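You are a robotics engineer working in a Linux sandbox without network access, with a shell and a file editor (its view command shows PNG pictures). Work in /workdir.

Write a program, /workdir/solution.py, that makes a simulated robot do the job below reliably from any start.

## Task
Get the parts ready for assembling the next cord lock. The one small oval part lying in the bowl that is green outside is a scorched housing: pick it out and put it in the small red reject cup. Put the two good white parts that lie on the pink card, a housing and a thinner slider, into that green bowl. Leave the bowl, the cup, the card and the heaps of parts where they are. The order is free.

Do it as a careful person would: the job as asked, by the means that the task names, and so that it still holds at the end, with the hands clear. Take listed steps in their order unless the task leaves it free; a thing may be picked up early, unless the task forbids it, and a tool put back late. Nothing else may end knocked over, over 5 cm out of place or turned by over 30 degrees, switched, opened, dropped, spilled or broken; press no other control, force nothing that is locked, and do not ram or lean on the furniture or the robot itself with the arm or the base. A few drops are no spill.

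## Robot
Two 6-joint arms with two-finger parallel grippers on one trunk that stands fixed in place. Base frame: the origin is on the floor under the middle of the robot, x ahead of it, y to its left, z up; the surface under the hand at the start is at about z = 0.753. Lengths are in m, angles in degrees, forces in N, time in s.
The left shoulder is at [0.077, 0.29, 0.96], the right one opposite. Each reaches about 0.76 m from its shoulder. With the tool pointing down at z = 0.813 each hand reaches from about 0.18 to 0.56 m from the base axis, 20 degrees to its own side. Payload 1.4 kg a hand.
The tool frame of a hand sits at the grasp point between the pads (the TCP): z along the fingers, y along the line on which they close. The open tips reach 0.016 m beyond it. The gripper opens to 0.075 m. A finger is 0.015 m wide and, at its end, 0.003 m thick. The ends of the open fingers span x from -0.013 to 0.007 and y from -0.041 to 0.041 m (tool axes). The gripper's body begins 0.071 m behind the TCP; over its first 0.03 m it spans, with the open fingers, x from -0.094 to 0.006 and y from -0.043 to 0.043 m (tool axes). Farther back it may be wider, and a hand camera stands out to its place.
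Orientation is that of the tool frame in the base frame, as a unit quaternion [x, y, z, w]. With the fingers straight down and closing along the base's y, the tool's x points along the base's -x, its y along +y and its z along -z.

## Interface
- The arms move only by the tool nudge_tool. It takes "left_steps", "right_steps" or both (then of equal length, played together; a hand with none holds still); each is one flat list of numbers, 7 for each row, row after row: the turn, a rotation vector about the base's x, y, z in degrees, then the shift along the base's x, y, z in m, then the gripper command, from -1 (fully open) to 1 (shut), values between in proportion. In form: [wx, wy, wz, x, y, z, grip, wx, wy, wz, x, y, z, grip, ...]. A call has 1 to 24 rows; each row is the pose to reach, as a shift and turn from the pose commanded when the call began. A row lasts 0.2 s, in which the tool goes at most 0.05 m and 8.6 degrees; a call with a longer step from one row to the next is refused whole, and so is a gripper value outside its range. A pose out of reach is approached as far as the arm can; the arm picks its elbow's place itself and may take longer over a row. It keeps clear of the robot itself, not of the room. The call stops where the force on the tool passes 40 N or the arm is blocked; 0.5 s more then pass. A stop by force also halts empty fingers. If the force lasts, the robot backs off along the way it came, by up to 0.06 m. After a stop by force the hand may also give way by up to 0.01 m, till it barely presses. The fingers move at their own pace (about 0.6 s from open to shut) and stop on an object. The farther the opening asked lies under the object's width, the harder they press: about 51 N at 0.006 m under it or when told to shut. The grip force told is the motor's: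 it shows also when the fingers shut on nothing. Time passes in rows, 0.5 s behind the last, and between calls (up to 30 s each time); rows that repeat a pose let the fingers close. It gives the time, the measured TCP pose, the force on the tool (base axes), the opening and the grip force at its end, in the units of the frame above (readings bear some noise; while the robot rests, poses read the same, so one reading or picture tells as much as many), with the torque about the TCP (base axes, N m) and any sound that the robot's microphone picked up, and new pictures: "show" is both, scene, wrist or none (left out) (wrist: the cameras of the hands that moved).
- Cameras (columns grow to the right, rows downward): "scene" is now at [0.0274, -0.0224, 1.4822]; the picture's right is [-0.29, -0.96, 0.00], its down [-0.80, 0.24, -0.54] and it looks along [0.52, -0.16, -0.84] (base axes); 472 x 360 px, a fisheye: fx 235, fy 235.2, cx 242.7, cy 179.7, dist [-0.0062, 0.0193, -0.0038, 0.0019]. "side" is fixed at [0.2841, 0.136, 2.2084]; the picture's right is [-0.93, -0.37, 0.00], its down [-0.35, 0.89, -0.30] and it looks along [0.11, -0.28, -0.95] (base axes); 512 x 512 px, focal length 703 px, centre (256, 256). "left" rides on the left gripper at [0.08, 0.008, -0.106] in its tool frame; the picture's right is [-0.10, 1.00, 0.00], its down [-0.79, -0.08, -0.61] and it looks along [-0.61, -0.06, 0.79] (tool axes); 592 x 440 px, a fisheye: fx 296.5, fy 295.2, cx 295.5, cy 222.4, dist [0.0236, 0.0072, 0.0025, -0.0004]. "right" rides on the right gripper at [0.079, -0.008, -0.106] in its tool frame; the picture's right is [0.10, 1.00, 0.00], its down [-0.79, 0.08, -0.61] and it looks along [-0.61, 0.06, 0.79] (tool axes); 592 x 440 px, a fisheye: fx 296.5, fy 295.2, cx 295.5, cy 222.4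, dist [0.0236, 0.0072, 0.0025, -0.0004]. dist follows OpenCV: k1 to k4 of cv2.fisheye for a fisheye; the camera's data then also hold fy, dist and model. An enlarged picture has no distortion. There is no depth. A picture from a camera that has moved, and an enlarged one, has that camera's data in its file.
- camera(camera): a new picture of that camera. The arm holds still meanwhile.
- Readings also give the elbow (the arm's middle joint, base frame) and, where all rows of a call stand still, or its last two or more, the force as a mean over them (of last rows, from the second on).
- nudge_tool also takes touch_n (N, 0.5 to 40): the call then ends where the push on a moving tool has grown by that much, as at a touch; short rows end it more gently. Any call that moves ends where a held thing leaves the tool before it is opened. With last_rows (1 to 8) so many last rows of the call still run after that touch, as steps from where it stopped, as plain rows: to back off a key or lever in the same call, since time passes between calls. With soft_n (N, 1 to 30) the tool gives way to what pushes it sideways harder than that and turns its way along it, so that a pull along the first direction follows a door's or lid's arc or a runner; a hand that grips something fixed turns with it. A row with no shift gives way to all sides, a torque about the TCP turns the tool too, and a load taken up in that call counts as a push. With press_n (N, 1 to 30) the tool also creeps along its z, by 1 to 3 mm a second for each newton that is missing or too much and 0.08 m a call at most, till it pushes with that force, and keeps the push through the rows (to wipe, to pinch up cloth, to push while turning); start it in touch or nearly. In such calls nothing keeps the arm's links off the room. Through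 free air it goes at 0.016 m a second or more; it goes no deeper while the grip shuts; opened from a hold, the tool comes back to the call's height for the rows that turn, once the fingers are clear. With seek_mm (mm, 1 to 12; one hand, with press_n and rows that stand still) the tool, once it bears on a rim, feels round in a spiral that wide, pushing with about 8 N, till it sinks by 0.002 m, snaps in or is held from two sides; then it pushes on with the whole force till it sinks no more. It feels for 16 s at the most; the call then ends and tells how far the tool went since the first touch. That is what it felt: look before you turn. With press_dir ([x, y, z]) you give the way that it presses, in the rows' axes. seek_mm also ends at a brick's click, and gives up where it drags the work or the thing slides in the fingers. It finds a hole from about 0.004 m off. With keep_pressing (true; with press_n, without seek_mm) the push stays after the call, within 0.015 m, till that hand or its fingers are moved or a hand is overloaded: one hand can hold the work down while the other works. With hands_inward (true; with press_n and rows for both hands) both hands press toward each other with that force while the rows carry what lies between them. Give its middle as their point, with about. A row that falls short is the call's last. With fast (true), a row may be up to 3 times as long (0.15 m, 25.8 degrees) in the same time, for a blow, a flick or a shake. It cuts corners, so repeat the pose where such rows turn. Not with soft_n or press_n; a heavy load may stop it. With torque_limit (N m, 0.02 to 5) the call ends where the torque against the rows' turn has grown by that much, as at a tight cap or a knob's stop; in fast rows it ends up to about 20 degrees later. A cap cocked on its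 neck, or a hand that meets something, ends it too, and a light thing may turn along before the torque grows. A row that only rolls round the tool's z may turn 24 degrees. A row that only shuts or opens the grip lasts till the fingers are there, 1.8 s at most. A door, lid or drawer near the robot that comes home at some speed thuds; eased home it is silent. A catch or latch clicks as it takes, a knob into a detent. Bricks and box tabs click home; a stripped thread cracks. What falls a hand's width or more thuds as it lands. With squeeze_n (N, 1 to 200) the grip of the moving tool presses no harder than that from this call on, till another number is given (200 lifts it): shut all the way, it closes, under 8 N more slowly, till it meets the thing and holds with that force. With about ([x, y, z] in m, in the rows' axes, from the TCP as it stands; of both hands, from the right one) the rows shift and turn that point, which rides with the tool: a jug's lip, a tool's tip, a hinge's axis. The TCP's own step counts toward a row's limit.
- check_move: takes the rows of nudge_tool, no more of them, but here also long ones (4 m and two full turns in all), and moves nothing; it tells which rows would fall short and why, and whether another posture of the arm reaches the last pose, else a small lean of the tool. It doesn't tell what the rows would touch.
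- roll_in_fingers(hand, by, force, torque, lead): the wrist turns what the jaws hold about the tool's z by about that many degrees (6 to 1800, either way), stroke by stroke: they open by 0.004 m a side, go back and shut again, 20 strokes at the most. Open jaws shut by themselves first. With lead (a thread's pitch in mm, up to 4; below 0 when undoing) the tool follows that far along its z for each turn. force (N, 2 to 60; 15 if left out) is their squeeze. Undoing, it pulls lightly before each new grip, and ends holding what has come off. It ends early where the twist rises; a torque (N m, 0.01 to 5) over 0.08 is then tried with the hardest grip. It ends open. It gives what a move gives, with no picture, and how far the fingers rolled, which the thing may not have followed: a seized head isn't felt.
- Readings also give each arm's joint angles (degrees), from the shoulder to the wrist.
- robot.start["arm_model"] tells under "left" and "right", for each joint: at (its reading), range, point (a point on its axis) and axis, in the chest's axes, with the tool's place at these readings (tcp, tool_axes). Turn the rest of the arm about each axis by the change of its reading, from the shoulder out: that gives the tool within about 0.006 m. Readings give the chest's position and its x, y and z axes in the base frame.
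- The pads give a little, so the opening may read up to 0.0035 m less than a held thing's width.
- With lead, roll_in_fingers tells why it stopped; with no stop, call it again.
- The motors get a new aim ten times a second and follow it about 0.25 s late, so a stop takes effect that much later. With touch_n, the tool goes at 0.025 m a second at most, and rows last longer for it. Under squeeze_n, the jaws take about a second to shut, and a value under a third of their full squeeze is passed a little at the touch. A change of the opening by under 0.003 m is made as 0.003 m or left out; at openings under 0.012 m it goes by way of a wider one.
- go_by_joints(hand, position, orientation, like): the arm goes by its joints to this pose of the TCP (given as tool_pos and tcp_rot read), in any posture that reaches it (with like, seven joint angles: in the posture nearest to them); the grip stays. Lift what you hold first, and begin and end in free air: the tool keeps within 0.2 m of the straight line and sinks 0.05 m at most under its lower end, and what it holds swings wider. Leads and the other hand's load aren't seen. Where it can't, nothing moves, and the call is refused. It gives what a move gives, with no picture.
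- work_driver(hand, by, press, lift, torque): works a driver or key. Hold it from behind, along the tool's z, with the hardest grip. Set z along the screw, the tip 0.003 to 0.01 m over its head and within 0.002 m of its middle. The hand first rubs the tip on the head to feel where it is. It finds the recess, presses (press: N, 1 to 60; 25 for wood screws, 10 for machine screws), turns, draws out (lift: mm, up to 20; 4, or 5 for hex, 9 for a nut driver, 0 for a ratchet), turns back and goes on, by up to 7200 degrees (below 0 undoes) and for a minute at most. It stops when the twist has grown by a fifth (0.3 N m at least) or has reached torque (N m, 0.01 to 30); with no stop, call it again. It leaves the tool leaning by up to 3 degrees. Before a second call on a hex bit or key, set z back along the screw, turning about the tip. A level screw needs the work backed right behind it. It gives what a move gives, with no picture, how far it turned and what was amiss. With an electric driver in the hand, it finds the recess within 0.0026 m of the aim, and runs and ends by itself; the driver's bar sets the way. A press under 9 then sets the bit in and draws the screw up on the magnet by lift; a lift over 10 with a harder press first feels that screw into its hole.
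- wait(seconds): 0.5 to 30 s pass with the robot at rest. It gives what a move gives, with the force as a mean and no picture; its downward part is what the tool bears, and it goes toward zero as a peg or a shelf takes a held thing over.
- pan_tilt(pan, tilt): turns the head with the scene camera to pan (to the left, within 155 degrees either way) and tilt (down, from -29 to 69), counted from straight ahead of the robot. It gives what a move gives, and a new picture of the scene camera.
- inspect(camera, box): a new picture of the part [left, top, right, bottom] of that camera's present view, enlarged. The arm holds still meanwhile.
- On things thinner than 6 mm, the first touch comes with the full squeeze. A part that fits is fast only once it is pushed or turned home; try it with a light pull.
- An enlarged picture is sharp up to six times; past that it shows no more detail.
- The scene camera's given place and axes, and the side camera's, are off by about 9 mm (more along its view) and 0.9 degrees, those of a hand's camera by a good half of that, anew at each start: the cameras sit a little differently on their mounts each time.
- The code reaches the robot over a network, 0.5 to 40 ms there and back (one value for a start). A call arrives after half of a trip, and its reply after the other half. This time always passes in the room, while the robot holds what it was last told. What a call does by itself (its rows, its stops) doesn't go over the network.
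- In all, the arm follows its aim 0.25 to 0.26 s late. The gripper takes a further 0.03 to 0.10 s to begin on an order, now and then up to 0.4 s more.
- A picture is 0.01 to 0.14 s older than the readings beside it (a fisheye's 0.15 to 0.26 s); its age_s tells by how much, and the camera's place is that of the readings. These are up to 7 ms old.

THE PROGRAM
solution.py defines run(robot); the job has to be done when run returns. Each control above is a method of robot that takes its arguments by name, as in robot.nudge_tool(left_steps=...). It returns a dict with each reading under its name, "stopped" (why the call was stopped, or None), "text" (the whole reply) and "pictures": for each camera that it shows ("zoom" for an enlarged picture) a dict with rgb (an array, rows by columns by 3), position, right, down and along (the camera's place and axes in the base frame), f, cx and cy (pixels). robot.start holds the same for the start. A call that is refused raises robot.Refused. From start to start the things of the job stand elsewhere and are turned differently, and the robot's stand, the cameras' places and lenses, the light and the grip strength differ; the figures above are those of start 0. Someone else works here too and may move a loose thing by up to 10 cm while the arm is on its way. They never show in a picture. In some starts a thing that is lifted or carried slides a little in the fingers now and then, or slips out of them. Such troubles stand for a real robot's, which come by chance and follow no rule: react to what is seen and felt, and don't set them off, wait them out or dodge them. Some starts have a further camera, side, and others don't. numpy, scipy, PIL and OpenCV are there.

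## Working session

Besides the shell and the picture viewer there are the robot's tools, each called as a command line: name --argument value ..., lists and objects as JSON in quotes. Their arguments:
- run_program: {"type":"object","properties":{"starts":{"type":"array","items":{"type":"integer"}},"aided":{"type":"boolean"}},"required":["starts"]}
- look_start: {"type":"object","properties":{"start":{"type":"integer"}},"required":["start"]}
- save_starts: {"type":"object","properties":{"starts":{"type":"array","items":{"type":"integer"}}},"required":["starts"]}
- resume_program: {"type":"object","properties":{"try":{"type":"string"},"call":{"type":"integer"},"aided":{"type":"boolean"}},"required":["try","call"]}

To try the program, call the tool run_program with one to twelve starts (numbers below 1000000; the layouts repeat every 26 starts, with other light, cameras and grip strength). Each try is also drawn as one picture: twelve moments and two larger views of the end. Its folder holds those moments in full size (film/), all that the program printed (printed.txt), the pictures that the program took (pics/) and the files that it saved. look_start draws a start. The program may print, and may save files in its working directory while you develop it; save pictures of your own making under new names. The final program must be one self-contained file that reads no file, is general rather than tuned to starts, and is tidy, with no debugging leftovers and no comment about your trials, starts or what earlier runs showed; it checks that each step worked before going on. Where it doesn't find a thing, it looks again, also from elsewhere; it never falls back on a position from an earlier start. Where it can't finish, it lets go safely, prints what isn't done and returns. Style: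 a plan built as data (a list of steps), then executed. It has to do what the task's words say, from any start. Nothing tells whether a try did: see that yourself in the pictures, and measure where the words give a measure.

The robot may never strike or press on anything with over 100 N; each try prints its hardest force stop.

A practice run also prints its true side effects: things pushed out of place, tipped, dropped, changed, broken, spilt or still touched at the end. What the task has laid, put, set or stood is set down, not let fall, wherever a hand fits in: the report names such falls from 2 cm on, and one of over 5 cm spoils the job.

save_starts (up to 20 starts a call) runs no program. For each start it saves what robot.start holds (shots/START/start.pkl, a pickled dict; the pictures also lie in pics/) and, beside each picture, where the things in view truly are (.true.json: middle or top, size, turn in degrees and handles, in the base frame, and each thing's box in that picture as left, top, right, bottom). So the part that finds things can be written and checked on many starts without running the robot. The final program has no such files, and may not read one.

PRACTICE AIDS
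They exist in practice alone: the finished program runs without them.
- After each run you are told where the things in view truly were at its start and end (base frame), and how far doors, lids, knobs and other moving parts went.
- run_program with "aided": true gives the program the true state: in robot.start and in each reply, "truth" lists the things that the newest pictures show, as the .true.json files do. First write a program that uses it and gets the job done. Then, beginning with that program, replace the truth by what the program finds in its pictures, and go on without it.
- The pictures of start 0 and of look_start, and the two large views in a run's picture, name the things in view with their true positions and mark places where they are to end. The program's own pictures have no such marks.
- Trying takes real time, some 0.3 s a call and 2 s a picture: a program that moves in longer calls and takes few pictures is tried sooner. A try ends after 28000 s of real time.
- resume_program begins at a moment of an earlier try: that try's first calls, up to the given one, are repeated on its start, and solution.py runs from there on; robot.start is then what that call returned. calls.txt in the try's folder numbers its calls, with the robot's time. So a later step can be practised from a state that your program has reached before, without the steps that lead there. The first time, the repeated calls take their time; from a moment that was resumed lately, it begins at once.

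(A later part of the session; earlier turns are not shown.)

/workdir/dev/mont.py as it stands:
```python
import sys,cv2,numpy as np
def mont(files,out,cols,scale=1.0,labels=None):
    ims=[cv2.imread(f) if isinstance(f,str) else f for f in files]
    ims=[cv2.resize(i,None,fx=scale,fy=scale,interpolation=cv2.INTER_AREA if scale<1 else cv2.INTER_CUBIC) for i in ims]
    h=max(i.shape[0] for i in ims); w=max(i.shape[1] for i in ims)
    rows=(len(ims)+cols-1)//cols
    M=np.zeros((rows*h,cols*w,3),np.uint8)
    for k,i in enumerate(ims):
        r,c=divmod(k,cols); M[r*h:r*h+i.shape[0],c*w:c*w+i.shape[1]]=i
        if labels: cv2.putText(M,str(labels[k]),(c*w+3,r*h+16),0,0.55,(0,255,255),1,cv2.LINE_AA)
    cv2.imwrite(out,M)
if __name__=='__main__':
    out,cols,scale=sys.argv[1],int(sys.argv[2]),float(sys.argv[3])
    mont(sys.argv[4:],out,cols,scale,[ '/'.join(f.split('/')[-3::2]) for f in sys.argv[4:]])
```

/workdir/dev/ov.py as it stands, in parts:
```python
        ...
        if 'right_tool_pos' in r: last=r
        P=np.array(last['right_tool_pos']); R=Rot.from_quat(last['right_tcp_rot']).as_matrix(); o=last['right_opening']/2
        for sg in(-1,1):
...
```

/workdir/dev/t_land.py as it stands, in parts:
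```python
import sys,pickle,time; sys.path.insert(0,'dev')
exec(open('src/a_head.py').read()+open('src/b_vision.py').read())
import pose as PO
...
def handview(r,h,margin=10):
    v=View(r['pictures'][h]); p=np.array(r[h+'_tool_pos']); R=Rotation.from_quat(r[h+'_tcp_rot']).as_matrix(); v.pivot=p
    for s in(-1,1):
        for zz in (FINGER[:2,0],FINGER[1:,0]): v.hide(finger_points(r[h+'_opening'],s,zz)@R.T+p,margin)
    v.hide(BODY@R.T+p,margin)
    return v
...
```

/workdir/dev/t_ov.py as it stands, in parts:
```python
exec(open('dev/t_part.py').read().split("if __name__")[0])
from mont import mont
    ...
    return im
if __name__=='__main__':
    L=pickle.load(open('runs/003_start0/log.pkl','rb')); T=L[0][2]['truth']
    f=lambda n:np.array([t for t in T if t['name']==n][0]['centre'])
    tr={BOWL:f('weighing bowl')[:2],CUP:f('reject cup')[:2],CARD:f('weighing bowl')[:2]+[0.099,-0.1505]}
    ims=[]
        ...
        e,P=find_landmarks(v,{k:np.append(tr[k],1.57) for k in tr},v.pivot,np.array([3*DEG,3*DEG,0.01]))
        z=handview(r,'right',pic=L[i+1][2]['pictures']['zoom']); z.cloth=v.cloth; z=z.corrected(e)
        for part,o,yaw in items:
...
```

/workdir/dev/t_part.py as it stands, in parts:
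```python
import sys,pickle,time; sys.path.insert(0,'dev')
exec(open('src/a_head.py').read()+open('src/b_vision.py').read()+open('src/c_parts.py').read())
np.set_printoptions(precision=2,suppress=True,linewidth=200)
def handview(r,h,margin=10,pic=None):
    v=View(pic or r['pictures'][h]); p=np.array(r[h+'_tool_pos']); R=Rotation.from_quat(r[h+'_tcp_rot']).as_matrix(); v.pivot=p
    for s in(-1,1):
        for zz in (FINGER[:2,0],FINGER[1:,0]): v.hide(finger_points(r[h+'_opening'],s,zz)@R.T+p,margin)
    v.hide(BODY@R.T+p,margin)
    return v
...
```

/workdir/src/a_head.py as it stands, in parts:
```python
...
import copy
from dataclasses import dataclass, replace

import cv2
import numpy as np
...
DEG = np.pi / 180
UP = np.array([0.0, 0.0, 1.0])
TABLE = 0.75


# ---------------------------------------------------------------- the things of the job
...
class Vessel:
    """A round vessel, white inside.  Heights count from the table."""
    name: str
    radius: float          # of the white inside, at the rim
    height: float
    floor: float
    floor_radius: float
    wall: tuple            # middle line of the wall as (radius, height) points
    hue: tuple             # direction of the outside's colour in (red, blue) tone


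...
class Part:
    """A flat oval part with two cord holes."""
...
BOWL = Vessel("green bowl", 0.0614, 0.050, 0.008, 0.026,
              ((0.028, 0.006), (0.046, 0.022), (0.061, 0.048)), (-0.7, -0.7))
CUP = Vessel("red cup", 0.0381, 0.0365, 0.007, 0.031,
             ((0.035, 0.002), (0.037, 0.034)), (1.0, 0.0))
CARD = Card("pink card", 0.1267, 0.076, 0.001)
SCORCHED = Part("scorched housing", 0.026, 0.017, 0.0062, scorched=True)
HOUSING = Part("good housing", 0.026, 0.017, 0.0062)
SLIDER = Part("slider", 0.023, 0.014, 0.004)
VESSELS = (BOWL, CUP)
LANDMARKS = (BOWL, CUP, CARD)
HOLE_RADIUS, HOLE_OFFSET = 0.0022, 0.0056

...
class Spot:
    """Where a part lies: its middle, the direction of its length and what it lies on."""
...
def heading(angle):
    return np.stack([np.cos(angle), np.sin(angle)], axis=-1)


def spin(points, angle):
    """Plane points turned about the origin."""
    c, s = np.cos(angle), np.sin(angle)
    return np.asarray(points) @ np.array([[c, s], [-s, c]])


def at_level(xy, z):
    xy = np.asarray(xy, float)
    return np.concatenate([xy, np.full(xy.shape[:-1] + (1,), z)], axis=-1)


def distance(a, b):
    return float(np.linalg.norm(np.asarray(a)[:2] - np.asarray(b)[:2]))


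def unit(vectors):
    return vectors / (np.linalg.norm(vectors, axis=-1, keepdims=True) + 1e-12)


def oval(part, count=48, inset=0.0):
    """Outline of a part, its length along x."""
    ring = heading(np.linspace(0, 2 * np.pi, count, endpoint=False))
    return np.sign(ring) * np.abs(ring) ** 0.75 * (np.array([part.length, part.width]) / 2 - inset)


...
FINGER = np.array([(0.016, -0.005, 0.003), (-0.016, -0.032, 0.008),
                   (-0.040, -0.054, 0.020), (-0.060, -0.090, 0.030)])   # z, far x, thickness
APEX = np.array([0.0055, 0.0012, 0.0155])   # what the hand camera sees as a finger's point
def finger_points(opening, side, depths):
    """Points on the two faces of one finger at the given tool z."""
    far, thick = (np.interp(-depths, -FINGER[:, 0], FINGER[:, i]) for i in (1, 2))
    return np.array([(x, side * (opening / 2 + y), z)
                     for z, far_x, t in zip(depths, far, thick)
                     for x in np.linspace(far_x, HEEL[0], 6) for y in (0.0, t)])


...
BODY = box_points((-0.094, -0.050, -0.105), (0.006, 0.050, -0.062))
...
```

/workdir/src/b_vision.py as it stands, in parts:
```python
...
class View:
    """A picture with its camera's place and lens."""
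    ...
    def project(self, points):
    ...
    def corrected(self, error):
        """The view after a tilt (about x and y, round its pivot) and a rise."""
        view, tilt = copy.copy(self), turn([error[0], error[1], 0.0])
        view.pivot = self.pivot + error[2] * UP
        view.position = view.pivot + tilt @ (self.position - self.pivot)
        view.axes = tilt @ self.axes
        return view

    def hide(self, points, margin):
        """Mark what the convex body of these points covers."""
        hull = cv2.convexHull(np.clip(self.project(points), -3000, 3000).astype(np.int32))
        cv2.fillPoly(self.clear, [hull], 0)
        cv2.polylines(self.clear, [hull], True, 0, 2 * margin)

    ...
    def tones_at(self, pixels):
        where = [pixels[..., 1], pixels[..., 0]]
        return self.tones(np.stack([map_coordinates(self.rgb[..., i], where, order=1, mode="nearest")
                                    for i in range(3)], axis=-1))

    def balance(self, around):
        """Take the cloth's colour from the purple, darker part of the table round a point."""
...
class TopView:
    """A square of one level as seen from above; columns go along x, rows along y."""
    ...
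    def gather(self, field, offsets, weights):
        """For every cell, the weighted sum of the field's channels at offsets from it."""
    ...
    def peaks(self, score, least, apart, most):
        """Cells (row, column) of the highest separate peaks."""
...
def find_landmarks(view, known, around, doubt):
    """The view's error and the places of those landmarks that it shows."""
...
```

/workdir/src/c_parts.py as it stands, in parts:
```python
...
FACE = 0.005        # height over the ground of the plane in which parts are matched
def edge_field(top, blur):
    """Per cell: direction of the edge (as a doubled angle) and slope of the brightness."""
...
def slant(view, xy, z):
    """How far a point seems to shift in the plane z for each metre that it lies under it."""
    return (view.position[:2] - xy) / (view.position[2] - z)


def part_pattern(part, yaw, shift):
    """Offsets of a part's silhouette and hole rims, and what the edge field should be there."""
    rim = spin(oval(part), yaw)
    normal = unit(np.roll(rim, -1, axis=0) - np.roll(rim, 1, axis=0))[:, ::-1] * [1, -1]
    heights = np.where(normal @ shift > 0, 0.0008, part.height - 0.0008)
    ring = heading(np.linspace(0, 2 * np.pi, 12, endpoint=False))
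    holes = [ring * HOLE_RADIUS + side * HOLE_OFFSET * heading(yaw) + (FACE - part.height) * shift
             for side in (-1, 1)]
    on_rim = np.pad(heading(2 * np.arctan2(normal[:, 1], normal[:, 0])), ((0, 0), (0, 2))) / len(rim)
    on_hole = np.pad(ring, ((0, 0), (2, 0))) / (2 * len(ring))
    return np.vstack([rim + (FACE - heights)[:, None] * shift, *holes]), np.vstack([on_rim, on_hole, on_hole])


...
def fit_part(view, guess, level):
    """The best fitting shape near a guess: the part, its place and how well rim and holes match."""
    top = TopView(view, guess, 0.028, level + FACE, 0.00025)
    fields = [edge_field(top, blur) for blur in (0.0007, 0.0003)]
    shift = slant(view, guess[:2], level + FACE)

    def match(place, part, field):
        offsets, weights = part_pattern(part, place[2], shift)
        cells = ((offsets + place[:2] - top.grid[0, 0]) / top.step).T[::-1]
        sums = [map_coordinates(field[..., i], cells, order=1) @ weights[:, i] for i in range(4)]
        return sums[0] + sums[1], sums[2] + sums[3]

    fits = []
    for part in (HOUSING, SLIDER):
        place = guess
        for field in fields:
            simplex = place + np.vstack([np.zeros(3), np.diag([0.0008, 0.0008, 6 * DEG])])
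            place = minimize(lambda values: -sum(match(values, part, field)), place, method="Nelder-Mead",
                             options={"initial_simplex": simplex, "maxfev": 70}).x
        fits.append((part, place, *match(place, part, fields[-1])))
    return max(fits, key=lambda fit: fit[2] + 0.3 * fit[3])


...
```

View /workdir/dev/m1.png

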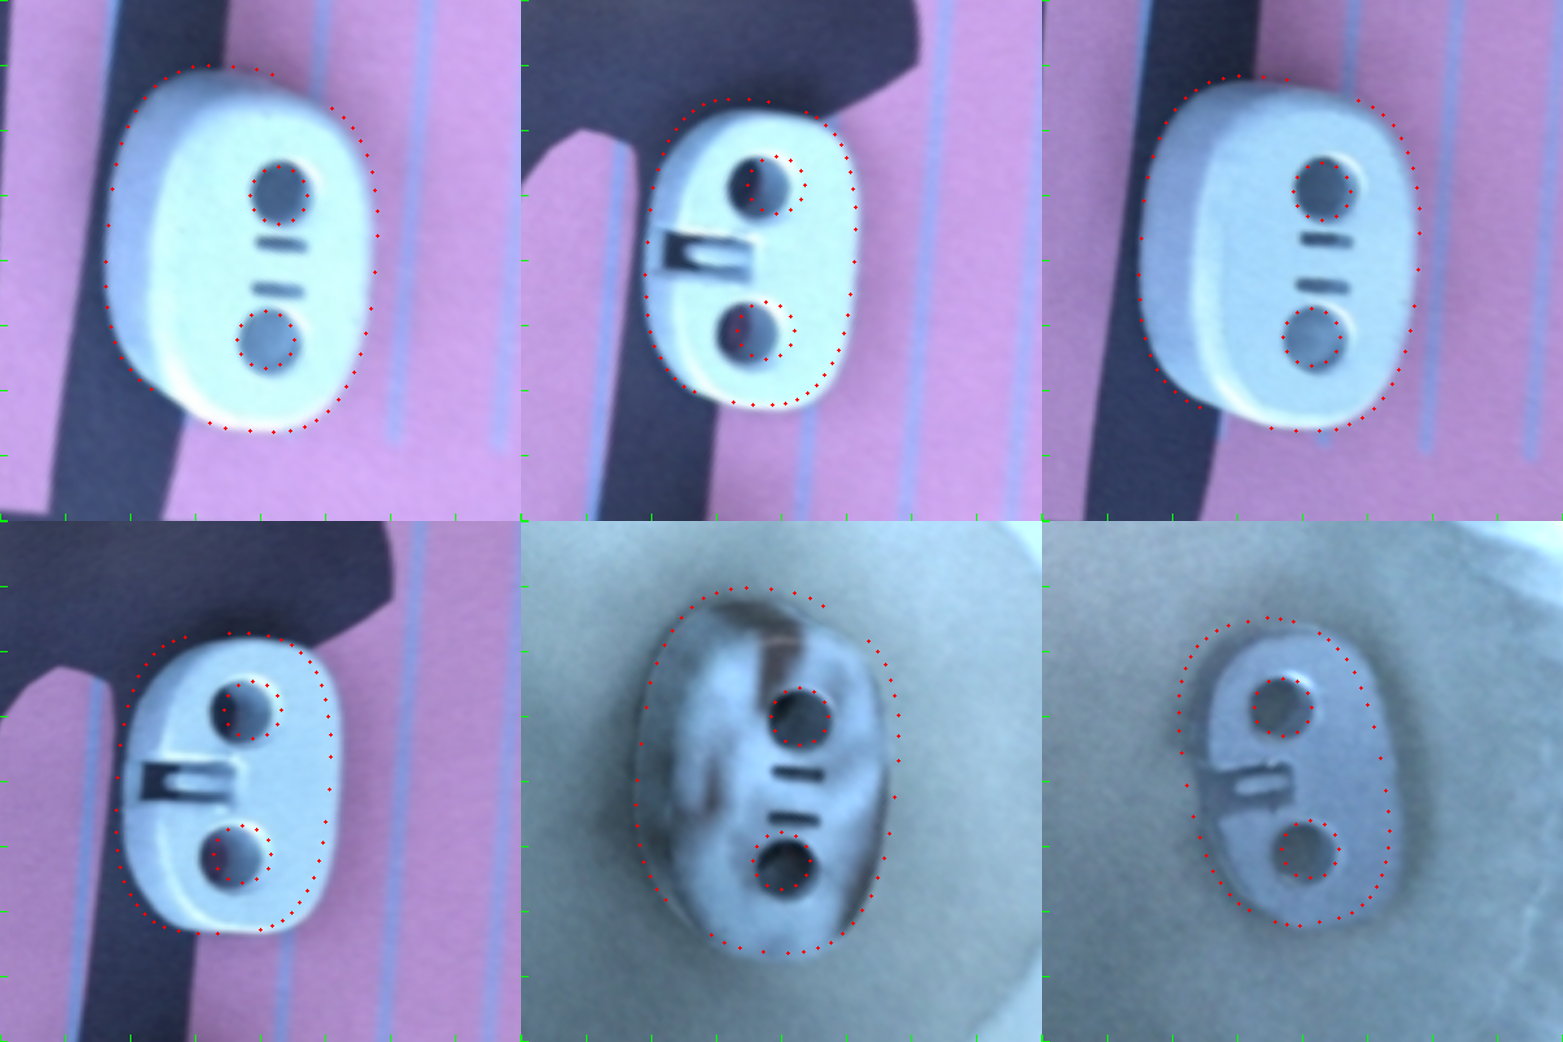

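```bash
cd /workdir && python - <<'E'
import re
s=open('src/a_head.py').read()
s=s.replace('''    height: float
    scorched: bool = False
''','''    height: float
    roundness: tuple       # of its two long sides: 1 for an ellipse, less for squarer corners
    hole_shift: float      # of the holes, toward the first of these sides
    scorched: bool = False
''')
s=s.replace('''SCORCHED = Part("scorched housing", 0.026, 0.017, 0.0062, scorched=True)
HOUSING = Part("good housing", 0.026, 0.017, 0.0062)
SLIDER = Part("slider", 0.023, 0.014, 0.004)
''','''HOUSING = Part("good housing", 0.026, 0.017, 0.0062, (0.75, 0.75), 0.0)
SCORCHED = replace(HOUSING, name="scorched housing", scorched=True)
SLIDER = Part("slider", 0.023, 0.014, 0.004, (0.85, 0.65), 0.0012)
''')
s=s.replace('HOLE_RADIUS, HOLE_OFFSET = 0.0022','HOLE_RADIUS, HOLE_OFFSET = 0.0024')
s=s.replace('''    return np.sign(ring) * np.abs(ring) ** 0.75 * (''','''    power = np.where(ring[:, 1:] > 0, *part.roundness)
    return np.sign(ring) * np.abs(ring) ** power * (''')
open('src/a_head.py','w').write(s)
s=open('src/c_parts.py').read()
s=s.replace('''    holes = [ring * HOLE_RADIUS + side * HOLE_OFFSET * heading(yaw) + (FACE - part.height) * shift
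''','''    holes = [ring * HOLE_RADIUS + spin((side * HOLE_OFFSET, part.hole_shift), yaw) + (FACE - part.height) * shift
''')
open('src/c_parts.py','w').write(s)
E
cat > dev/t_shape.py <<'E'
exec(open('dev/t_ov.py').read().split("if __name__=='__main__':\n    L=pickle")[0].replace("""split("if __name__")""","""split("if __na"+"me__")"""))
L=pickle.load(open('runs/003_start0/log.pkl','rb')); T=L[0][2]['truth']
f=lambda n:np.array([t for t in T if t['name']==n][0]['centre'])
tr={BOWL:f('weighing bowl')[:2],CUP:f('reject cup')[:2],CARD:f('weighing bowl')[:2]+[0.099,-0.1505]}
for i,items in ((11,[(HOUSING,(-2.97,40.57),95),(SLIDER,(0.44,0.29),94)]),(13,[(HOUSING,(-1.82,40.34),94),(SLIDER,(0.66,0.2),94)])):
    r=L[i][2]; v=handview(r,'right'); v.balance(v.pivot)
    e,P=find_landmarks(v,{k:np.append(tr[k],1.57) for k in tr},v.pivot,np.array([3*DEG,3*DEG,0.01]))
    z=handview(r,'right',pic=L[i+1][2]['pictures']['zoom']); z.cloth=v.cloth; z=z.corrected(e)
    for part,o,yaw in items:
        pl=np.r_[P[CARD][:2]+np.array(o)/1000,yaw*DEG]; lev=0.751
        top=TopView(z,pl,0.028,lev+FACE,0.0002); sh=slant(z,pl[:2],lev+FACE)
        x=np.zeros(8)
        for blur in (0.0006,0.0003):
            F=edge_field(top,blur)
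            def sc(x):
                p=replace(part,length=part.length+x[3]/1000,width=part.width+x[4]/1000,roundness=(part.roundness[0]+x[5]/10,part.roundness[1]+x[6]/10),hole_shift=part.hole_shift+x[7]/1000)
                off,w=part_pattern(p,pl[2]+x[2]*0.05,sh); c=((off+pl[:2]+x[:2]/1000-top.grid[0,0])/top.step).T[::-1]
                return -sum(map_coordinates(F[...,k],c,order=1)@w[:,k] for k in range(4))
            for _ in range(2): x=minimize(sc,x,method='Nelder-Mead',options={'initial_simplex':x+np.vstack([np.zeros(8),0.4*np.eye(8)]),'maxfev':800}).x
        print(part.name,x,sc(x))
E
python dev/t_shape.py
```

```text
good housing [-0.21  0.05 -0.38 -0.42 -0.02  0.6   0.4  -0.46] -1.6767504178125678
slider [-0.    0.51  0.09 -0.37  0.53  0.66 -0.15  0.22] -1.6297410137694872
good housing [-0.17  0.01 -0.17 -0.64 -0.18  0.66  0.   -0.38] -1.660928401581073
slider [ 0.63  0.32 -0.01 -0.51  0.52  0.54 -0.08  0.38] -1.6072548534656215
```

```bash
cd /workdir && python - <<'E'
s=open('src/a_head.py').read()
s=s.replace('0.026, 0.017, 0.0062, (0.75, 0.75), 0.0)','0.0256, 0.0169, 0.0062, (0.8, 0.78), -0.0004)')
s=s.replace('0.023, 0.014, 0.004, (0.85, 0.65), 0.0012)','0.0226, 0.0144, 0.004, (0.9, 0.64), 0.0015)')
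open('src/a_head.py','w').write(s)
E
cat > src/c_parts.py <<'E'
# ---------------------------------------------------------------- finding the parts

FACE = 0.005        # height over the ground of the plane in which parts are matched


def edge_field(top, blur):
    """Per cell: direction of the edge (as a doubled angle) and slope of the brightness."""
    slopes = np.stack([top.slopes(top.tones[..., 2], blur), 1.5 * top.slopes(top.tones[..., 0], 1.3 * blur)])
    x, y = slopes[..., 0], slopes[..., 1]
    window = np.ones((2 * int(0.0011 / top.step) + 1,) * 2, np.uint8)
    strongest = cv2.dilate((x * x + y * y).sum(axis=0), window) + 0.03 ** 2
    return np.stack([(x * x - y * y).sum(axis=0) / strongest, (2 * x * y).sum(axis=0) / strongest,
                     x[0] / np.sqrt(strongest), y[0] / np.sqrt(strongest)], axis=-1)


def slant(view, xy, z):
    """How far a point seems to shift in the plane z for each metre that it lies under it."""
    return (view.position[:2] - xy[:2]) / (view.position[2] - z)


def part_pattern(part, yaw, shift):
    """Offsets of 48 points on a part's silhouette and 12 on each hole, and the edge field due there."""
    rim = spin(oval(part), yaw)
    normal = unit(np.roll(rim, -1, axis=0) - np.roll(rim, 1, axis=0))[:, ::-1] * [1, -1]
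    heights = np.where(normal @ shift > 0, 0.0008, part.height - 0.0008)
    ring = heading(np.linspace(0, 2 * np.pi, 12, endpoint=False))
    holes = [ring * HOLE_RADIUS + spin((side * HOLE_OFFSET, part.hole_shift), yaw) + (FACE - part.height) * shift
             for side in (-1, 1)]
    on_rim = np.pad(heading(2 * np.arctan2(normal[:, 1], normal[:, 0])), ((0, 0), (0, 2))) / len(rim)
    on_hole = np.pad(ring, ((0, 0), (2, 0))) / (2 * len(ring))
    return np.vstack([rim + (FACE - heights)[:, None] * shift, *holes]), np.vstack([on_rim, on_hole, on_hole])


def part_guesses(view, around, reach, level):
    """Places (x, y, yaw) that look most like an oval with two holes."""
    top = TopView(view, around, reach + 0.02, level + FACE, 0.0007)
    field, shift = edge_field(top, 0.0007), slant(view, around, level + FACE)
    shapes = [(HOUSING, yaw * DEG) for yaw in range(0, 180, 15)] + [(SLIDER, yaw * DEG) for yaw in range(0, 360, 18)]
    scores = np.array([top.gather(field, *part_pattern(part, yaw, shift)) for part, yaw in shapes])
    best = scores.max(axis=0) * (np.linalg.norm(top.grid - around[:2], axis=-1) < reach)
    return [np.append(top.grid[cell], shapes[scores[:, cell[0], cell[1]].argmax()][1])
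            for cell in top.peaks(best, 0.55, 0.012, 3 + int(reach / 0.03))]


def fit_part(view, guess, level):
    """The shape that fits best near a guess, its place, and how well rim and holes match."""
    top = TopView(view, guess, 0.028, level + FACE, 0.00025)
    fields = [edge_field(top, blur) for blur in (0.0007, 0.00035)]
    shift = slant(view, guess, level + FACE)

    def match(place, part, field):
        offsets, weights = part_pattern(part, place[2], shift)
        cells = ((offsets + place[:2] - top.grid[0, 0]) / top.step).T[::-1]
        votes = sum(map_coordinates(field[..., i], cells, order=1) * weights[:, i] for i in range(4))
        return np.add.reduceat(votes, (0, 48, 60))

    fits = []
    for part, flip in product((HOUSING, SLIDER), (0, np.pi)):
        place = guess + (0, 0, flip)
        for field in fields:
            simplex = place + np.vstack([np.zeros(3), np.diag([0.0008, 0.0008, 6 * DEG])])
            place = minimize(lambda values: -match(values, part, field).sum(), place, method="Nelder-Mead",
                             options={"initial_simplex": simplex, "maxfev": 50}).x
        rim, *holes = match(place, part, fields[-1])
        fits.append((part, place, rim, 2 * min(holes)))
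    return max(fits, key=lambda fit: fit[2] + fit[3])


def part_tones(view, part, place, level):
    """Tones of a part's upper face, how blotchy it is, and how much brighter than its ground."""

    def sample(points, z):
        return view.tones_at(view.project(at_level(spin(points, place[2]) + place[:2], z)))

    face = np.vstack([oval(part, 72, inset) for inset in (0.0014, 0.002, 0.0026)])
    tones = sample(face[np.abs(face[:, 0]) > 0.003], level + part.height)
    middle = np.median(tones, axis=0)
    blotch = np.subtract(*np.percentile(uniform_filter1d(tones[:, 2], 3), (90, 10)))
    return middle, blotch, middle[2] - np.median(sample(oval(part, 48, -0.007), level)[:, 2])


def ground(view, places, guess, level):
    """The vessel in which a guess made at that level lies, if any, its true level and its place."""
    shift = slant(view, guess, level + FACE)
    for vessel in (vessel for vessel in VESSELS if vessel in places):
        if distance(guess[:2] + (TABLE + vessel.height - level - FACE) * shift, places[vessel]) < vessel.radius:
            off = distance(guess[:2] + (TABLE + vessel.floor - level) * shift, places[vessel])
            floor = TABLE + max(vessel.floor, np.interp(min(off, 0.65 * vessel.radius), *np.transpose(vessel.wall)))
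            break
    else:
        vessel, floor = None, GROUND
    return vessel, floor, guess + np.append((floor - level) * shift, 0.0)


def find_parts(view, places, around, reach, level):
    """The parts that a view shows near a point, best match first."""
    spots = []
    for guess in part_guesses(view, around, reach, level):
        vessel, floor, guess = ground(view, places, guess, level)
        part, place, rim, holes = fit_part(view, guess, floor)
        tones, blotch, contrast = part_tones(view, part, place, floor)
        if rim < 0.15 or rim + holes < 0.8 or not -0.35 < tones[0] < 0.15:
            continue
        if blotch > 0.25:
            part = SCORCHED
        elif vessel is CUP and contrast < 0.2:
            part = REJECT
        spots.append(Spot(part, place[:2], place[2], floor, vessel, rim + holes))
    spots.sort(key=lambda spot: -spot.score)
    return [spot for i, spot in enumerate(spots) if all(distance(spot.xy, other.xy) > 0.013 for other in spots[:i])]


def find_apex(view, point, root):
    """The pixel where a dark finger ends against a bright ground, near the point; or None."""
    middle = view.project(point)
    ahead = unit(middle - view.project(root))
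    per_metre = view.focal[0] / np.linalg.norm(point - view.position)
    rows, columns = np.indices(view.rgb.shape[:2])
    offsets = (np.stack([columns, rows], axis=-1) - middle) / per_metre
    window, along = np.linalg.norm(offsets, axis=-1) < 0.015, offsets @ ahead
    bright = np.log(cv2.GaussianBlur(view.rgb[..., 1], (0, 0), 1.0) + 4.0)
    low, high = np.percentile(bright[window], (2, 60))
    count, labels = cv2.connectedComponents((window & (bright < (low + 1.5 * high) / 2.5)).astype(np.uint8))
    if count < 2 or high - low < 0.35:
        return None
    finger = labels == 1 + np.bincount(labels[along < -0.008], minlength=count)[1:].argmax()
    end = finger & (along > along[finger].max() - 0.0005)
    offset = offsets[end].mean(axis=0)
    if np.linalg.norm(offset) > 0.012 or np.ptp(offsets[end] @ (ahead[::-1] * [1, -1])) > 0.005:
        return None
    return middle + offset * per_metre
E
python - <<'E'
s=open('/workdir/src/a_head.py').read()
s=s.replace('from dataclasses import dataclass, replace\n','from dataclasses import dataclass, replace\nfrom itertools import product\n')
s=s.replace('TABLE = 0.75\n','TABLE = 0.75\nGROUND = TABLE + 0.001      # what a part lies on outside the vessels\n')
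s=s.replace('VESSELS = (BOWL','REJECT = replace(SLIDER, name="earlier reject")\nVESSELS = (BOWL')
open('/workdir/src/a_head.py','w').write(s)
E
cat > dev/t_part.py <<'E'
import sys,pickle,time; sys.path.insert(0,'dev')
exec(open('src/a_head.py').read()+open('src/b_vision.py').read()+open('src/c_parts.py').read())
np.set_printoptions(precision=2,suppress=True,linewidth=200)
def handview(r,h,margin=10,pic=None):
    v=View(pic or r['pictures'][h]); p=np.array(r[h+'_tool_pos']); R=Rotation.from_quat(r[h+'_tcp_rot']).as_matrix(); v.pivot=p
    for s in(-1,1):
        for zz in (FINGER[:2,0],FINGER[1:,0]): v.hide(finger_points(r[h+'_opening'],s,zz)@R.T+p,margin)
    v.hide(BODY@R.T+p,margin)
    return v
def report(v,around,reach,level):
    t=time.time(); G=part_guesses(v,around,reach,level); t1=time.time()-t; out=[]
    for g in G:
        part,pl,rim,hole=fit_part(v,g,level); tone,blot,con=part_tones(v,part,pl,level)
        out.append(f'   {part.name[-7:]} {np.round((pl[:2]-around[:2])*1000)} {pl[2]/DEG%180:.0f} r{rim:.2f} h{hole:.2f} {tone} b{blot:.2f} c{con:.2f}' if rim+hole>0.7 else f' ({rim:.2f} {hole:.2f})')
    print(' %.1f %.1f'%(t1,time.time()-t),''.join(out))
if __name__=='__main__':
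    L=pickle.load(open('runs/003_start0/log.pkl','rb')); T=L[0][2]['truth']
    f=lambda n:np.array([t for t in T if t['name']==n][0]['centre'])
    tr={BOWL:f('weighing bowl')[:2],CUP:f('reject cup')[:2],CARD:f('weighing bowl')[:2]+[0.099,-0.1505]}
    for i,th in ((11,CARD),(13,CARD),(20,BOWL),(24,CUP)):
        r=L[i][2]; v=handview(r,'right'); v.balance(v.pivot)
        e,P=find_landmarks(v,{k:np.append(tr[k],1.57) for k in tr},v.pivot,np.array([3*DEG,3*DEG,0.01]))
        z=handview(r,'right',pic=L[i+1][2]['pictures']['zoom']); z.cloth=v.cloth
        for nm,w in (('wide',v),('zoom',z)):
            print(i,th.name,nm,end=''); report(w.corrected(e),P[th],0.06 if th is CARD else 0.025,TABLE+(0.001 if th is CARD else th.floor))
        if th is not CARD:
            p=v.pivot; R=Rotation.from_quat(r['right_tcp_rot']).as_matrix()
            for s in (-1,1):
                a=APEX*[1,s,1]+[0,s*r['right_opening']/2,0]; px=find_apex(z,p+R@a,p+R@(a-[0,0,0.01])); print('apex',px,z.project(p+R@a))
    for s in (5,9,10,13):
        L=pickle.load(open(f'runs/005_start{s}/log.pkl','rb')); T=L[0][2]['truth']
        tr={BOWL:f('weighing bowl')[:2],CUP:f('reject cup')[:2],CARD:f('weighing bowl')[:2]+[0.099,-0.1505]}
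        for i,th in ((5,CARD),(11,CARD),(13,BOWL),(16,BOWL),(19,CUP)):
            r=L[i][2]; v=handview(r,'right'); v.balance(v.pivot)
            e,P=find_landmarks(v,{k:np.append(tr[k],1.57) for k in tr},v.pivot,np.array([3*DEG,3*DEG,0.01]))
            print(s,i,th.name,end=''); report(v.corrected(e),P[th],0.06 if th is CARD else 0.025,TABLE+(0.001 if th is CARD else th.floor))
E
python dev/t_part.py
```

```text
11 pink card wide 0.6 1.1    housing [-3. 40.] 94 r0.82 h0.70 [-0.07 -0.27  1.27] b0.11 c0.51   slider [1. 0.] 95 r0.75 h0.68 [-0.07 -0.23  1.18] b0.33 c0.43 (0.22 0.43)   slider [-5. 51.] 138 r0.26 h0.51 [-0.02 -0.18  0.95] b1.21 c0.20 (0.19 0.35)
11 pink card zoom 0.6 1.1    housing [-3. 41.] 94 r0.86 h0.77 [-0.07 -0.4   1.48] b0.04 c0.46   slider [0. 1.] 94 r0.83 h0.78 [-0.08 -0.4   1.48] b0.23 c0.48 (0.09 0.36) (0.18 0.44) (0.15 0.32)
13 pink card wide 0.6 1.1    slider [1. 0.] 95 r0.77 h0.71 [-0.1  -0.24  1.2 ] b0.27 c0.47   housing [-2. 40.] 93 r0.86 h0.63 [-0.1  -0.24  1.22] b0.15 c0.46 (0.18 0.40) (0.28 0.33) (0.28 0.25)
13 pink card zoom 0.5 1.0    slider [1. 1.] 94 r0.82 h0.77 [-0.11 -0.25  1.22] b0.28 c0.51   housing [-2. 40.] 94 r0.86 h0.78 [-0.11 -0.25  1.23] b0.07 c0.48 (0.14 0.31) (0.13 0.22) (0.12 0.25)
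20 green bowl wide 0.2 0.4    housing [-0. -1.] 93 r0.39 h0.53 [-0.12 -0.15  0.67] b0.52 c0.04 (0.13 0.40) (-0.01 0.37)
20 green bowl zoom 0.2 0.4    housing [-0. -0.] 96 r0.31 h0.75 [-0.13 -0.15  0.81] b0.62 c-0.03 (0.10 0.33)
apex [176.38 400.  ] [186.76 391.74]
apex [399.87 418.52] [412.93 410.72]
24 red cup wide 0.2 0.5    slider [13. -3.] 78 r0.38 h0.69 [-0.1  -0.14  0.59] b0.29 c0.10 (0.10 0.40) (0.09 0.34)
24 red cup zoom 0.2 0.4    slider [14. -2.] 80 r0.44 h0.74 [-0.11 -0.14  0.52] b0.25 c-0.03 (0.14 0.34)
apex [176.59 400.48] [186.1  391.42]
apex None [412.14 410.55]
5 5 pink card 0.6 1.1    housing [ 2. 40.] 88 r0.79 h0.65 [-0.09 -0.19  1.28] b0.12 c0.50   slider [1. 0.] 90 r0.78 h0.56 [-0.09 -0.18  1.25] b0.29 c0.46 (0.20 0.39)   slider [ 1. 52.] 125 r0.25 h0.45 [-0.08 -0.1   0.87] b1.11 c0.15 (0.16 0.44)
5 11 pink card 0.6 1.1    slider [1. 0.] 88 r0.79 h0.63 [-0.12 -0.16  1.22] b0.33 c0.47   housing [ 2. 40.] 89 r0.59 h0.42 [-0.13 -0.16  1.25] b0.12 c0.51 (0.18 0.27) (0.11 0.40) (0.20 0.38)
5 13 green bowl 0.2 0.4    housing [ 0. -1.] 93 r0.40 h0.50 [-0.09 -0.17  0.78] b0.56 c0.03 (0.16 0.46) (0.16 0.40)
5 16 green bowl 0.2 0.5    housing [-0. -1.] 90 r0.40 h0.61 [-0.1  -0.16  0.71] b0.53 c-0.00 (0.24 0.40)   slider [  2. -10.] 20 r0.20 h0.58 [-0.07 -0.23  0.65] b0.39 c-0.22
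5 19 red cup 0.2 0.5    slider [11. -7.] 61 r0.55 h0.60 [-0.02 -0.21  0.76] b0.28 c0.13 (0.11 0.46) (0.14 0.44)
9 5 pink card 0.6 1.1    housing [-1. 41.] 91 r0.81 h0.65 [-0.1  -0.17  1.24] b0.11 c0.50   slider [1. 1.] 93 r0.78 h0.53 [-0.1  -0.17  1.22] b0.27 c0.49   housing [-6. 47.] 166 r0.21 h0.50 [-0.04 -0.12  0.95] b1.01 c0.22 (0.18 0.35) (0.15 0.46)
9 11 pink card 0.6 1.1    housing [-0. 40.] 90 r0.81 h0.71 [-0.14 -0.14  1.21] b0.12 c0.49   slider [1. 0.] 91 r0.80 h0.63 [-0.12 -0.15  1.2 ] b0.36 c0.50 (0.22 0.43) (0.20 0.39) (0.10 0.26)
9 13 green bowl 0.2 0.4    housing [ 0. -1.] 91 r0.42 h0.55 [-0.09 -0.16  0.68] b0.56 c-0.04 (0.21 0.39) (0.14 0.35)
9 16 green bowl 0.2 0.4    housing [ 0. -1.] 93 r0.37 h0.57 [-0.1  -0.16  0.73] b0.58 c0.05 (0.18 0.46) (0.15 0.47)
9 19 red cup 0.2 0.5    slider [12.  5.] 112 r0.59 h0.63 [-0.03 -0.21  0.43] b0.40 c0.10 (0.14 0.44) (0.12 0.33)
10 5 pink card 0.6 1.1    housing [-0. 40.] 89 r0.82 h0.67 [-0.09 -0.23  1.27] b0.12 c0.50   slider [1. 0.] 92 r0.80 h0.53 [-0.09 -0.23  1.25] b0.28 c0.47 (0.16 0.46)   slider [-1. 52.] 132 r0.29 h0.49 [-0.06 -0.14  0.9 ] b1.12 c0.15 (0.09 0.36)
10 11 pink card 0.7 1.2    slider [1. 0.] 91 r0.77 h0.74 [-0.12 -0.16  1.14] b0.36 c0.45   housing [-0. 40.] 89 r0.81 h0.59 [-0.12 -0.18  1.2 ] b0.10 c0.50 (0.25 0.24) (0.15 0.46) (0.10 0.41)
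10 13 green bowl 0.2 0.5    housing [ 0. -1.] 92 r0.38 h0.62 [-0.09 -0.17  0.71] b0.48 c-0.01 (0.10 0.46) (0.19 0.37)
10 16 green bowl 0.2 0.5    housing [-0. -1.] 91 r0.35 h0.60 [-0.12 -0.15  0.68] b0.35 c0.04 (0.14 0.48) (0.07 0.43)
10 19 red cup 0.2 0.5    slider [11.  7.] 124 r0.45 h0.53 [-0.07 -0.18  0.6 ] b0.35 c0.06 (0.16 0.46) (0.18 0.47)
13 5 pink card 0.7 1.2    housing [-2. 41.] 92 r0.81 h0.63 [-0.11 -0.18  1.26] b0.12 c0.50   slider [1. 1.] 94 r0.78 h0.54 [-0.12 -0.18  1.22] b0.31 c0.48 (0.24 0.37) (0.21 0.31) (0.20 0.47)
13 11 pink card 0.6 1.1    slider [1. 0.] 92 r0.80 h0.64 [-0.13 -0.16  1.23] b0.37 c0.54   housing [-1. 40.] 92 r0.66 h0.70 [-0.15 -0.15  1.18] b0.12 c0.49 (0.14 0.43) (0.15 0.38) (0.11 0.36)
13 13 green bowl 0.2 0.4    housing [-0. -1.] 94 r0.37 h0.65 [-0.1  -0.16  0.75] b0.54 c0.04 (0.12 0.33) (0.15 0.36)
13 16 green bowl 0.2 0.4    housing [-0. -1.] 93 r0.41 h0.55 [-0.11 -0.16  0.74] b0.56 c0.04 (0.20 0.46) (0.12 0.47)
13 19 red cup 0.2 0.5    slider [12. -6.] 68 r0.40 h0.64 [-0.06 -0.18  0.56] b0.32 c0.03 (0.04 0.46) (0.11 0.48)
```

```bash
cd /workdir && cat > dev/t_head.py <<'E'
exec(open('dev/t_part.py').read().split("if __name__")[0])
import json
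def test(pic,tr,tag):
    t=time.time(); v=View(pic); around=np.array([0.42,-0.08]); v.balance(around)
    e,P=find_landmarks(v,{},around,np.array([0.2*DEG,0.2*DEG,0.002]))
    print(tag,'%.1fs'%(time.time()-t),' '.join(f'{k.name[-4:]} '+(str(np.round((P[k][:2]-tr[k])*1000)) if k in P else '-') for k in tr),end=' | ')
for s in (0,4,5,9,10,13):
    L=pickle.load(open(f'runs/005_start{s}/log.pkl','rb')); T=L[0][2]['truth']
    f=lambda n:np.array([t for t in T if t['name']==n][0]['centre'])
    tr={BOWL:f('weighing bowl')[:2],CUP:f('reject cup')[:2],CARD:f('cord lock slider')[:2]}
    test(L[3][2]['pictures']['scene'],tr,f'{s} wide'); test(L[4][2]['pictures']['zoom'],tr,'zoom'); print()
import glob
for s in range(0,26):
    st=pickle.load(open(f'shots/{s}/start.pkl','rb')); T=[]
    for g in glob.glob(f'shots/{s}/pics/*.true.json'):
        d=json.load(open(g)); T+=d if isinstance(d,list) else d.get('things',d)
    try: tr={BOWL:f('weighing bowl')[:2],CUP:f('reject cup')[:2],CARD:f('cord lock slider')[:2]}
    except IndexError: continue
    for c in ('scene','side'):
        if c in st['pictures']: test(st['pictures'][c],tr,f'{s} {c}')
    print()
E
python dev/t_head.py
```

```text
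0 wide 0.5s bowl -  cup [ 4. 11.] card [ 1. 14.] | zoom 0.4s bowl [-1. 10.]  cup [ 2. 10.] card [-1. 12.] | 
4 wide 0.5s bowl -  cup [1. 1.] card [-1.  1.] | zoom 0.4s bowl [ 0. -1.]  cup [1. 0.] card [-2. -0.] | 
5 wide 0.5s bowl -  cup [-19.   6.] card [-22.   4.] | zoom 0.4s bowl [-14.   2.]  cup [-16.   4.] card [-18.   2.] | 
9 wide 0.5s bowl -  cup [ 1. -7.] card [ 1. -5.] | zoom 0.4s bowl [-6. -7.]  cup [-2. -9.] card [-5. -6.] | 
10 wide 0.5s bowl -  cup [-2. 15.] card [ 0. 18.] | zoom 0.5s bowl [-14.  16.]  cup [-12.  13.] card [-13.  16.] | 
13 wide 0.5s bowl -  cup [-12.  17.] card [-14.  17.] | zoom 0.4s bowl [-14.  15.]  cup [-14.  15.] card [-17.  14.] | 
0 scene 0.5s bowl -  cup [5. 8.] card [3. 9.] | 0 side 0.4s bowl -  cup [-3. -3.] card [-4. -4.] | 
1 scene 0.4s bowl [9. 4.]  cup [5. 0.] card [7. 2.] | 1 side 0.5s bowl -  cup - card [10. 13.] | 
2 scene 0.5s bowl -  cup [3. 1.] card [0. 1.] | 2 side 0.4s bowl [  9. -22.]  cup [ 10. -18.] card [  6. -19.] | 
3 scene 0.7s bowl -  cup [-16.   2.] card [-17.   1.] | 3 side 0.5s bowl -  cup [-15. -16.] card [-15. -17.] | 
4 scene 0.5s bowl -  cup [2. 4.] card [-0.  3.] | 4 side 0.5s bowl -  cup [ 2. 10.] card [1. 9.] | 
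5 scene 0.5s bowl -  cup [-20.   6.] card [-23.   4.] | 5 side 0.5s bowl -  cup [4. 0.] card [2. 0.] | 
6 scene 0.5s bowl -  cup [18. 16.] card [19. 17.] | 6 side 0.6s bowl -  cup - card [-4. -7.] | 
7 scene 0.8s bowl [-8.  5.]  cup [-6.  6.] card [-8.  6.] | 7 side 0.5s bowl [ 19. -15.]  cup [ 19. -13.] card [ 15. -13.] | 
8 scene 0.5s bowl -  cup [ -3. -11.] card [ -1. -12.] | 8 side 0.4s bowl [16.  8.]  cup [19. 11.] card [16. 10.] | 
9 scene 0.6s bowl -  cup [ -1. -10.] card [-2. -7.] | 9 side 0.4s bowl [ 6. -8.]  cup [ 9. -4.] card [ 4. -5.] | 
10 scene 0.5s bowl [-9. 15.]  cup [-7. 12.] card [-5. 15.] | 10 side 0.5s bowl -  cup [ -3. -15.] card [ -5. -15.] | 
11 scene 0.6s bowl [10. 10.]  cup [8. 8.] card [11. 10.] | 11 side 0.4s bowl -  cup [  5. -24.] card [  2. -22.] | 
12 scene 0.5s bowl [-5.  6.]  cup [-7.  9.] card [-9.  6.] | 12 side 0.5s bowl -  cup - card [-10.   8.] | 
13 scene 0.6s bowl -  cup [-19.  10.] card [-21.  10.] | 13 side 0.7s bowl -  cup - card - | 
14 scene 0.6s bowl -  cup [-8. 12.] card [-12.  10.] | 14 side 0.5s bowl [11. -9.]  cup [15. -8.] card [11. -7.] | 
15 scene 0.6s bowl -  cup [21. 17.] card [25. 19.] | 15 side 0.5s bowl -  cup [ 0. -0.] card [-1. -3.] | 
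16 scene 0.6s bowl -  cup [-9.  7.] card [-11.   7.] | 16 side 0.4s bowl -  cup [ 8. -7.] card [ 5. -7.] | 
17 scene 0.5s bowl [-3.  4.]  cup [-3.  6.] card [-4.  5.] | 17 side 0.5s bowl -  cup - card [-10. -12.] | 
18 scene 0.6s bowl [ 7. 16.]  cup [ 8. 14.] card - | 18 side 0.5s bowl -  cup - card - | 
19 scene 0.7s bowl -  cup - card [29. 29.] | 19 side 0.7s bowl -  cup - card - | 
20 scene 0.5s bowl [3. 0.]  cup [ 1. -1.] card [ 3. -1.] | 20 side 0.5s bowl -  cup [ 2. -0.] card [-0. -1.] | 
21 scene 0.6s bowl -  cup [ -9. -26.] card [-10. -29.] | 21 side 0.5s bowl -  cup [ 7. -4.] card [ 6. -5.] | 
22 scene 0.6s bowl -  cup [ 5. 13.] card [ 6. 13.] | 22 side 0.5s bowl -  cup [4. 6.] card [4. 6.] | 
23 scene 0.7s bowl [-3.  5.]  cup [-2.  3.] card - | 23 side 0.5s bowl [-14. -11.]  cup [-9. -9.] card [-14.  -7.] | 
24 scene 0.5s bowl -  cup [-8. -2.] card [-12.  -3.] | 24 side 0.5s bowl -  cup [ 1. -7.] card [-1. -6.] | 
25 scene 0.6s bowl -  cup [14.  6.] card [13.  5.] | 25 side 0.5s bowl -  cup [-9. -5.] card [-11.  -5.] | 
```

```bash
cd /workdir && python - <<'E'
s=open('src/c_parts.py').read()
s=s.replace('''    tones = sample(face[np.abs(face[:, 0]) > 0.003], level + part.height)
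''','''    from_hole = np.hypot(np.abs(face[:, 0]) - HOLE_OFFSET, face[:, 1] - part.hole_shift)
    tones = sample(face[(np.abs(face[:, 0]) > 0.0035) & (from_hole > HOLE_RADIUS + 0.0014)], level + part.height)
''')
s=s.replace("rim + holes < 0.8 ","rim + holes < 0.82 ")
open('src/c_parts.py','w').write(s)
E
python dev/t_part.py | grep -o -E '(housing|slider) [^b]*b[0-9.]* c[-0-9.]*' | awk '{print}' | cut -c1-90 | head -50; python - <<'E'
import pickle
st=pickle.load(open('/workdir/shots/0/start.pkl','rb'))
print(st['arm_model']['right']); print([k for k in st])
E
```

```text
housing [-3. 40.] 94 r0.82 h0.70 [-0.07 -0.27  1.27] b0.11 c0.51
slider [1. 0.] 95 r0.75 h0.68 [-0.06 -0.23  1.22] b0.11 c0.47
slider [-5. 51.] 138 r0.26 h0.51 [ 0.04 -0.18  0.98] b1.03 c0.22
housing [-3. 41.] 94 r0.86 h0.77 [-0.07 -0.4   1.48] b0.04 c0.46
slider [0. 1.] 94 r0.83 h0.78 [-0.08 -0.4   1.48] b0.01 c0.48
slider [1. 0.] 95 r0.77 h0.71 [-0.08 -0.24  1.22] b0.11 c0.49
housing [-2. 40.] 93 r0.86 h0.63 [-0.1  -0.24  1.22] b0.15 c0.46
slider [1. 1.] 94 r0.82 h0.77 [-0.11 -0.25  1.22] b0.01 c0.51
housing [-2. 40.] 94 r0.86 h0.78 [-0.11 -0.25  1.23] b0.07 c0.48
housing [-0. -1.] 93 r0.39 h0.53 [-0.12 -0.15  0.67] b0.52 c0.04
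housing [-0. -0.] 96 r0.31 h0.75 [-0.13 -0.15  0.81] b0.62 c-0.03
slider [13. -3.] 78 r0.38 h0.69 [-0.1  -0.14  0.61] b0.08 c0.12
slider [14. -2.] 80 r0.44 h0.74 [-0.11 -0.14  0.54] b0.22 c-0.01
housing [ 2. 40.] 88 r0.79 h0.65 [-0.09 -0.2   1.28] b0.12 c0.50
slider [1. 0.] 90 r0.78 h0.56 [-0.09 -0.18  1.26] b0.06 c0.48
slider [ 1. 52.] 125 r0.25 h0.45 [-0.01 -0.1   0.95] b1.10 c0.23
slider [1. 0.] 88 r0.79 h0.63 [-0.12 -0.16  1.24] b0.09 c0.49
housing [ 2. 40.] 89 r0.59 h0.42 [-0.13 -0.16  1.25] b0.13 c0.51
housing [ 0. -1.] 93 r0.40 h0.50 [-0.09 -0.17  0.78] b0.57 c0.03
housing [-0. -1.] 90 r0.40 h0.61 [-0.1  -0.16  0.71] b0.54 c0.00
slider [  2. -10.] 20 r0.20 h0.58 [-0.1  -0.19  0.65] b0.44 c-0.21
slider [11. -7.] 61 r0.55 h0.60 [-0.02 -0.21  0.8 ] b0.13 c0.18
housing [-1. 41.] 91 r0.81 h0.65 [-0.1  -0.17  1.24] b0.11 c0.50
slider [1. 1.] 93 r0.78 h0.53 [-0.09 -0.17  1.24] b0.07 c0.51
housing [-6. 47.] 166 r0.21 h0.50 [-0.04 -0.11  0.93] b1.01 c0.20
housing [-0. 40.] 90 r0.81 h0.71 [-0.14 -0.14  1.21] b0.12 c0.49
slider [1. 0.] 91 r0.80 h0.63 [-0.12 -0.15  1.22] b0.08 c0.52
housing [ 0. -1.] 91 r0.42 h0.55 [-0.09 -0.16  0.68] b0.56 c-0.04
housing [ 0. -1.] 93 r0.37 h0.57 [-0.1  -0.16  0.73] b0.58 c0.05
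slider [12.  5.] 112 r0.59 h0.63 [-0.02 -0.21  0.46] b0.20 c0.13
housing [-0. 40.] 89 r0.82 h0.67 [-0.09 -0.23  1.27] b0.12 c0.50
slider [1. 0.] 92 r0.80 h0.53 [-0.07 -0.23  1.28] b0.08 c0.50
slider [-1. 52.] 132 r0.29 h0.49 [ 0.   -0.13  0.97] b1.08 c0.22
slider [1. 0.] 91 r0.77 h0.74 [-0.1  -0.16  1.18] b0.10 c0.48
housing [-0. 40.] 89 r0.81 h0.59 [-0.12 -0.18  1.2 ] b0.10 c0.50
housing [ 0. -1.] 92 r0.38 h0.62 [-0.09 -0.17  0.71] b0.48 c-0.01
housing [-0. -1.] 91 r0.35 h0.60 [-0.12 -0.15  0.69] b0.35 c0.04
slider [11.  7.] 124 r0.45 h0.53 [-0.07 -0.18  0.66] b0.24 c0.12
housing [-2. 41.] 92 r0.81 h0.63 [-0.11 -0.18  1.26] b0.12 c0.50
slider [1. 1.] 94 r0.78 h0.54 [-0.11 -0.17  1.23] b0.06 c0.49
slider [1. 0.] 92 r0.80 h0.64 [-0.12 -0.16  1.25] b0.07 c0.56
housing [-1. 40.] 92 r0.66 h0.70 [-0.15 -0.15  1.18] b0.13 c0.49
housing [-0. -1.] 94 r0.37 h0.65 [-0.1  -0.16  0.75] b0.54 c0.04
housing [-0. -1.] 93 r0.41 h0.55 [-0.11 -0.16  0.74] b0.57 c0.04
slider [12. -6.] 68 r0.40 h0.64 [-0.07 -0.18  0.66] b0.27 c0.13
{'at': [25.18, 5.68, 0.0, 95.45, 78.84, 89.6, 25.15], 'range': [[-148.0, 173.0], [-88.0, 118.0], [0.0, 0.0], [2.0, 175.0], [-88.0, 88.0], [2.0, 178.0], [-118.0, 118.0]], 'point': [[0.06, -0.3, -0.0409], [0.0781, -0.2915, 0.0], [0.0781, -0.2915, 0.0], [0.1017, -0.2804, 0.2627], [0.3297, -0.1731, 0.2743], [0.3655, -0.1563, 0.2003], [0.3297, -0.1729, 0.165]], 'axis': [[0.0, 0.0, 1.0], [-0.4255, 0.9049, 0.0], [0.0, 0.0, 0.0], [-0.4255, 0.9049, 0.0], [-0.4255, 0.9049, 0.0], [-0.9049, -0.4255, -0.0006], [-0.0024, 0.0065, -1.0]], 'slides': [False, False, False, False, False, False, False], 'tcp': [0.2854, -0.1721, 0.0341], 'tool_axes': [[-1.0, -0.0007, 0.0024], [-0.0007, 1.0, 0.0065], [-0.0024, 0.0065, -1.0]]}
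['stopped', 'text', 'time_s', 'left_tool_pos', 'left_tcp_rot', 'left_contact_force', 'left_ft_torque', 'left_opening', 'left_gripper_force', 'left_joint angles', 'left_elbow', 'right_tool_pos', 'right_tcp_rot', 'right_contact_force', 'right_ft_torque', 'right_opening', 'right_gripper_force', 'right_joint angles', 'right_elbow', 'chest position', 'chest axes', 'head pan, tilt', 'pictures', 'arm_model']
```

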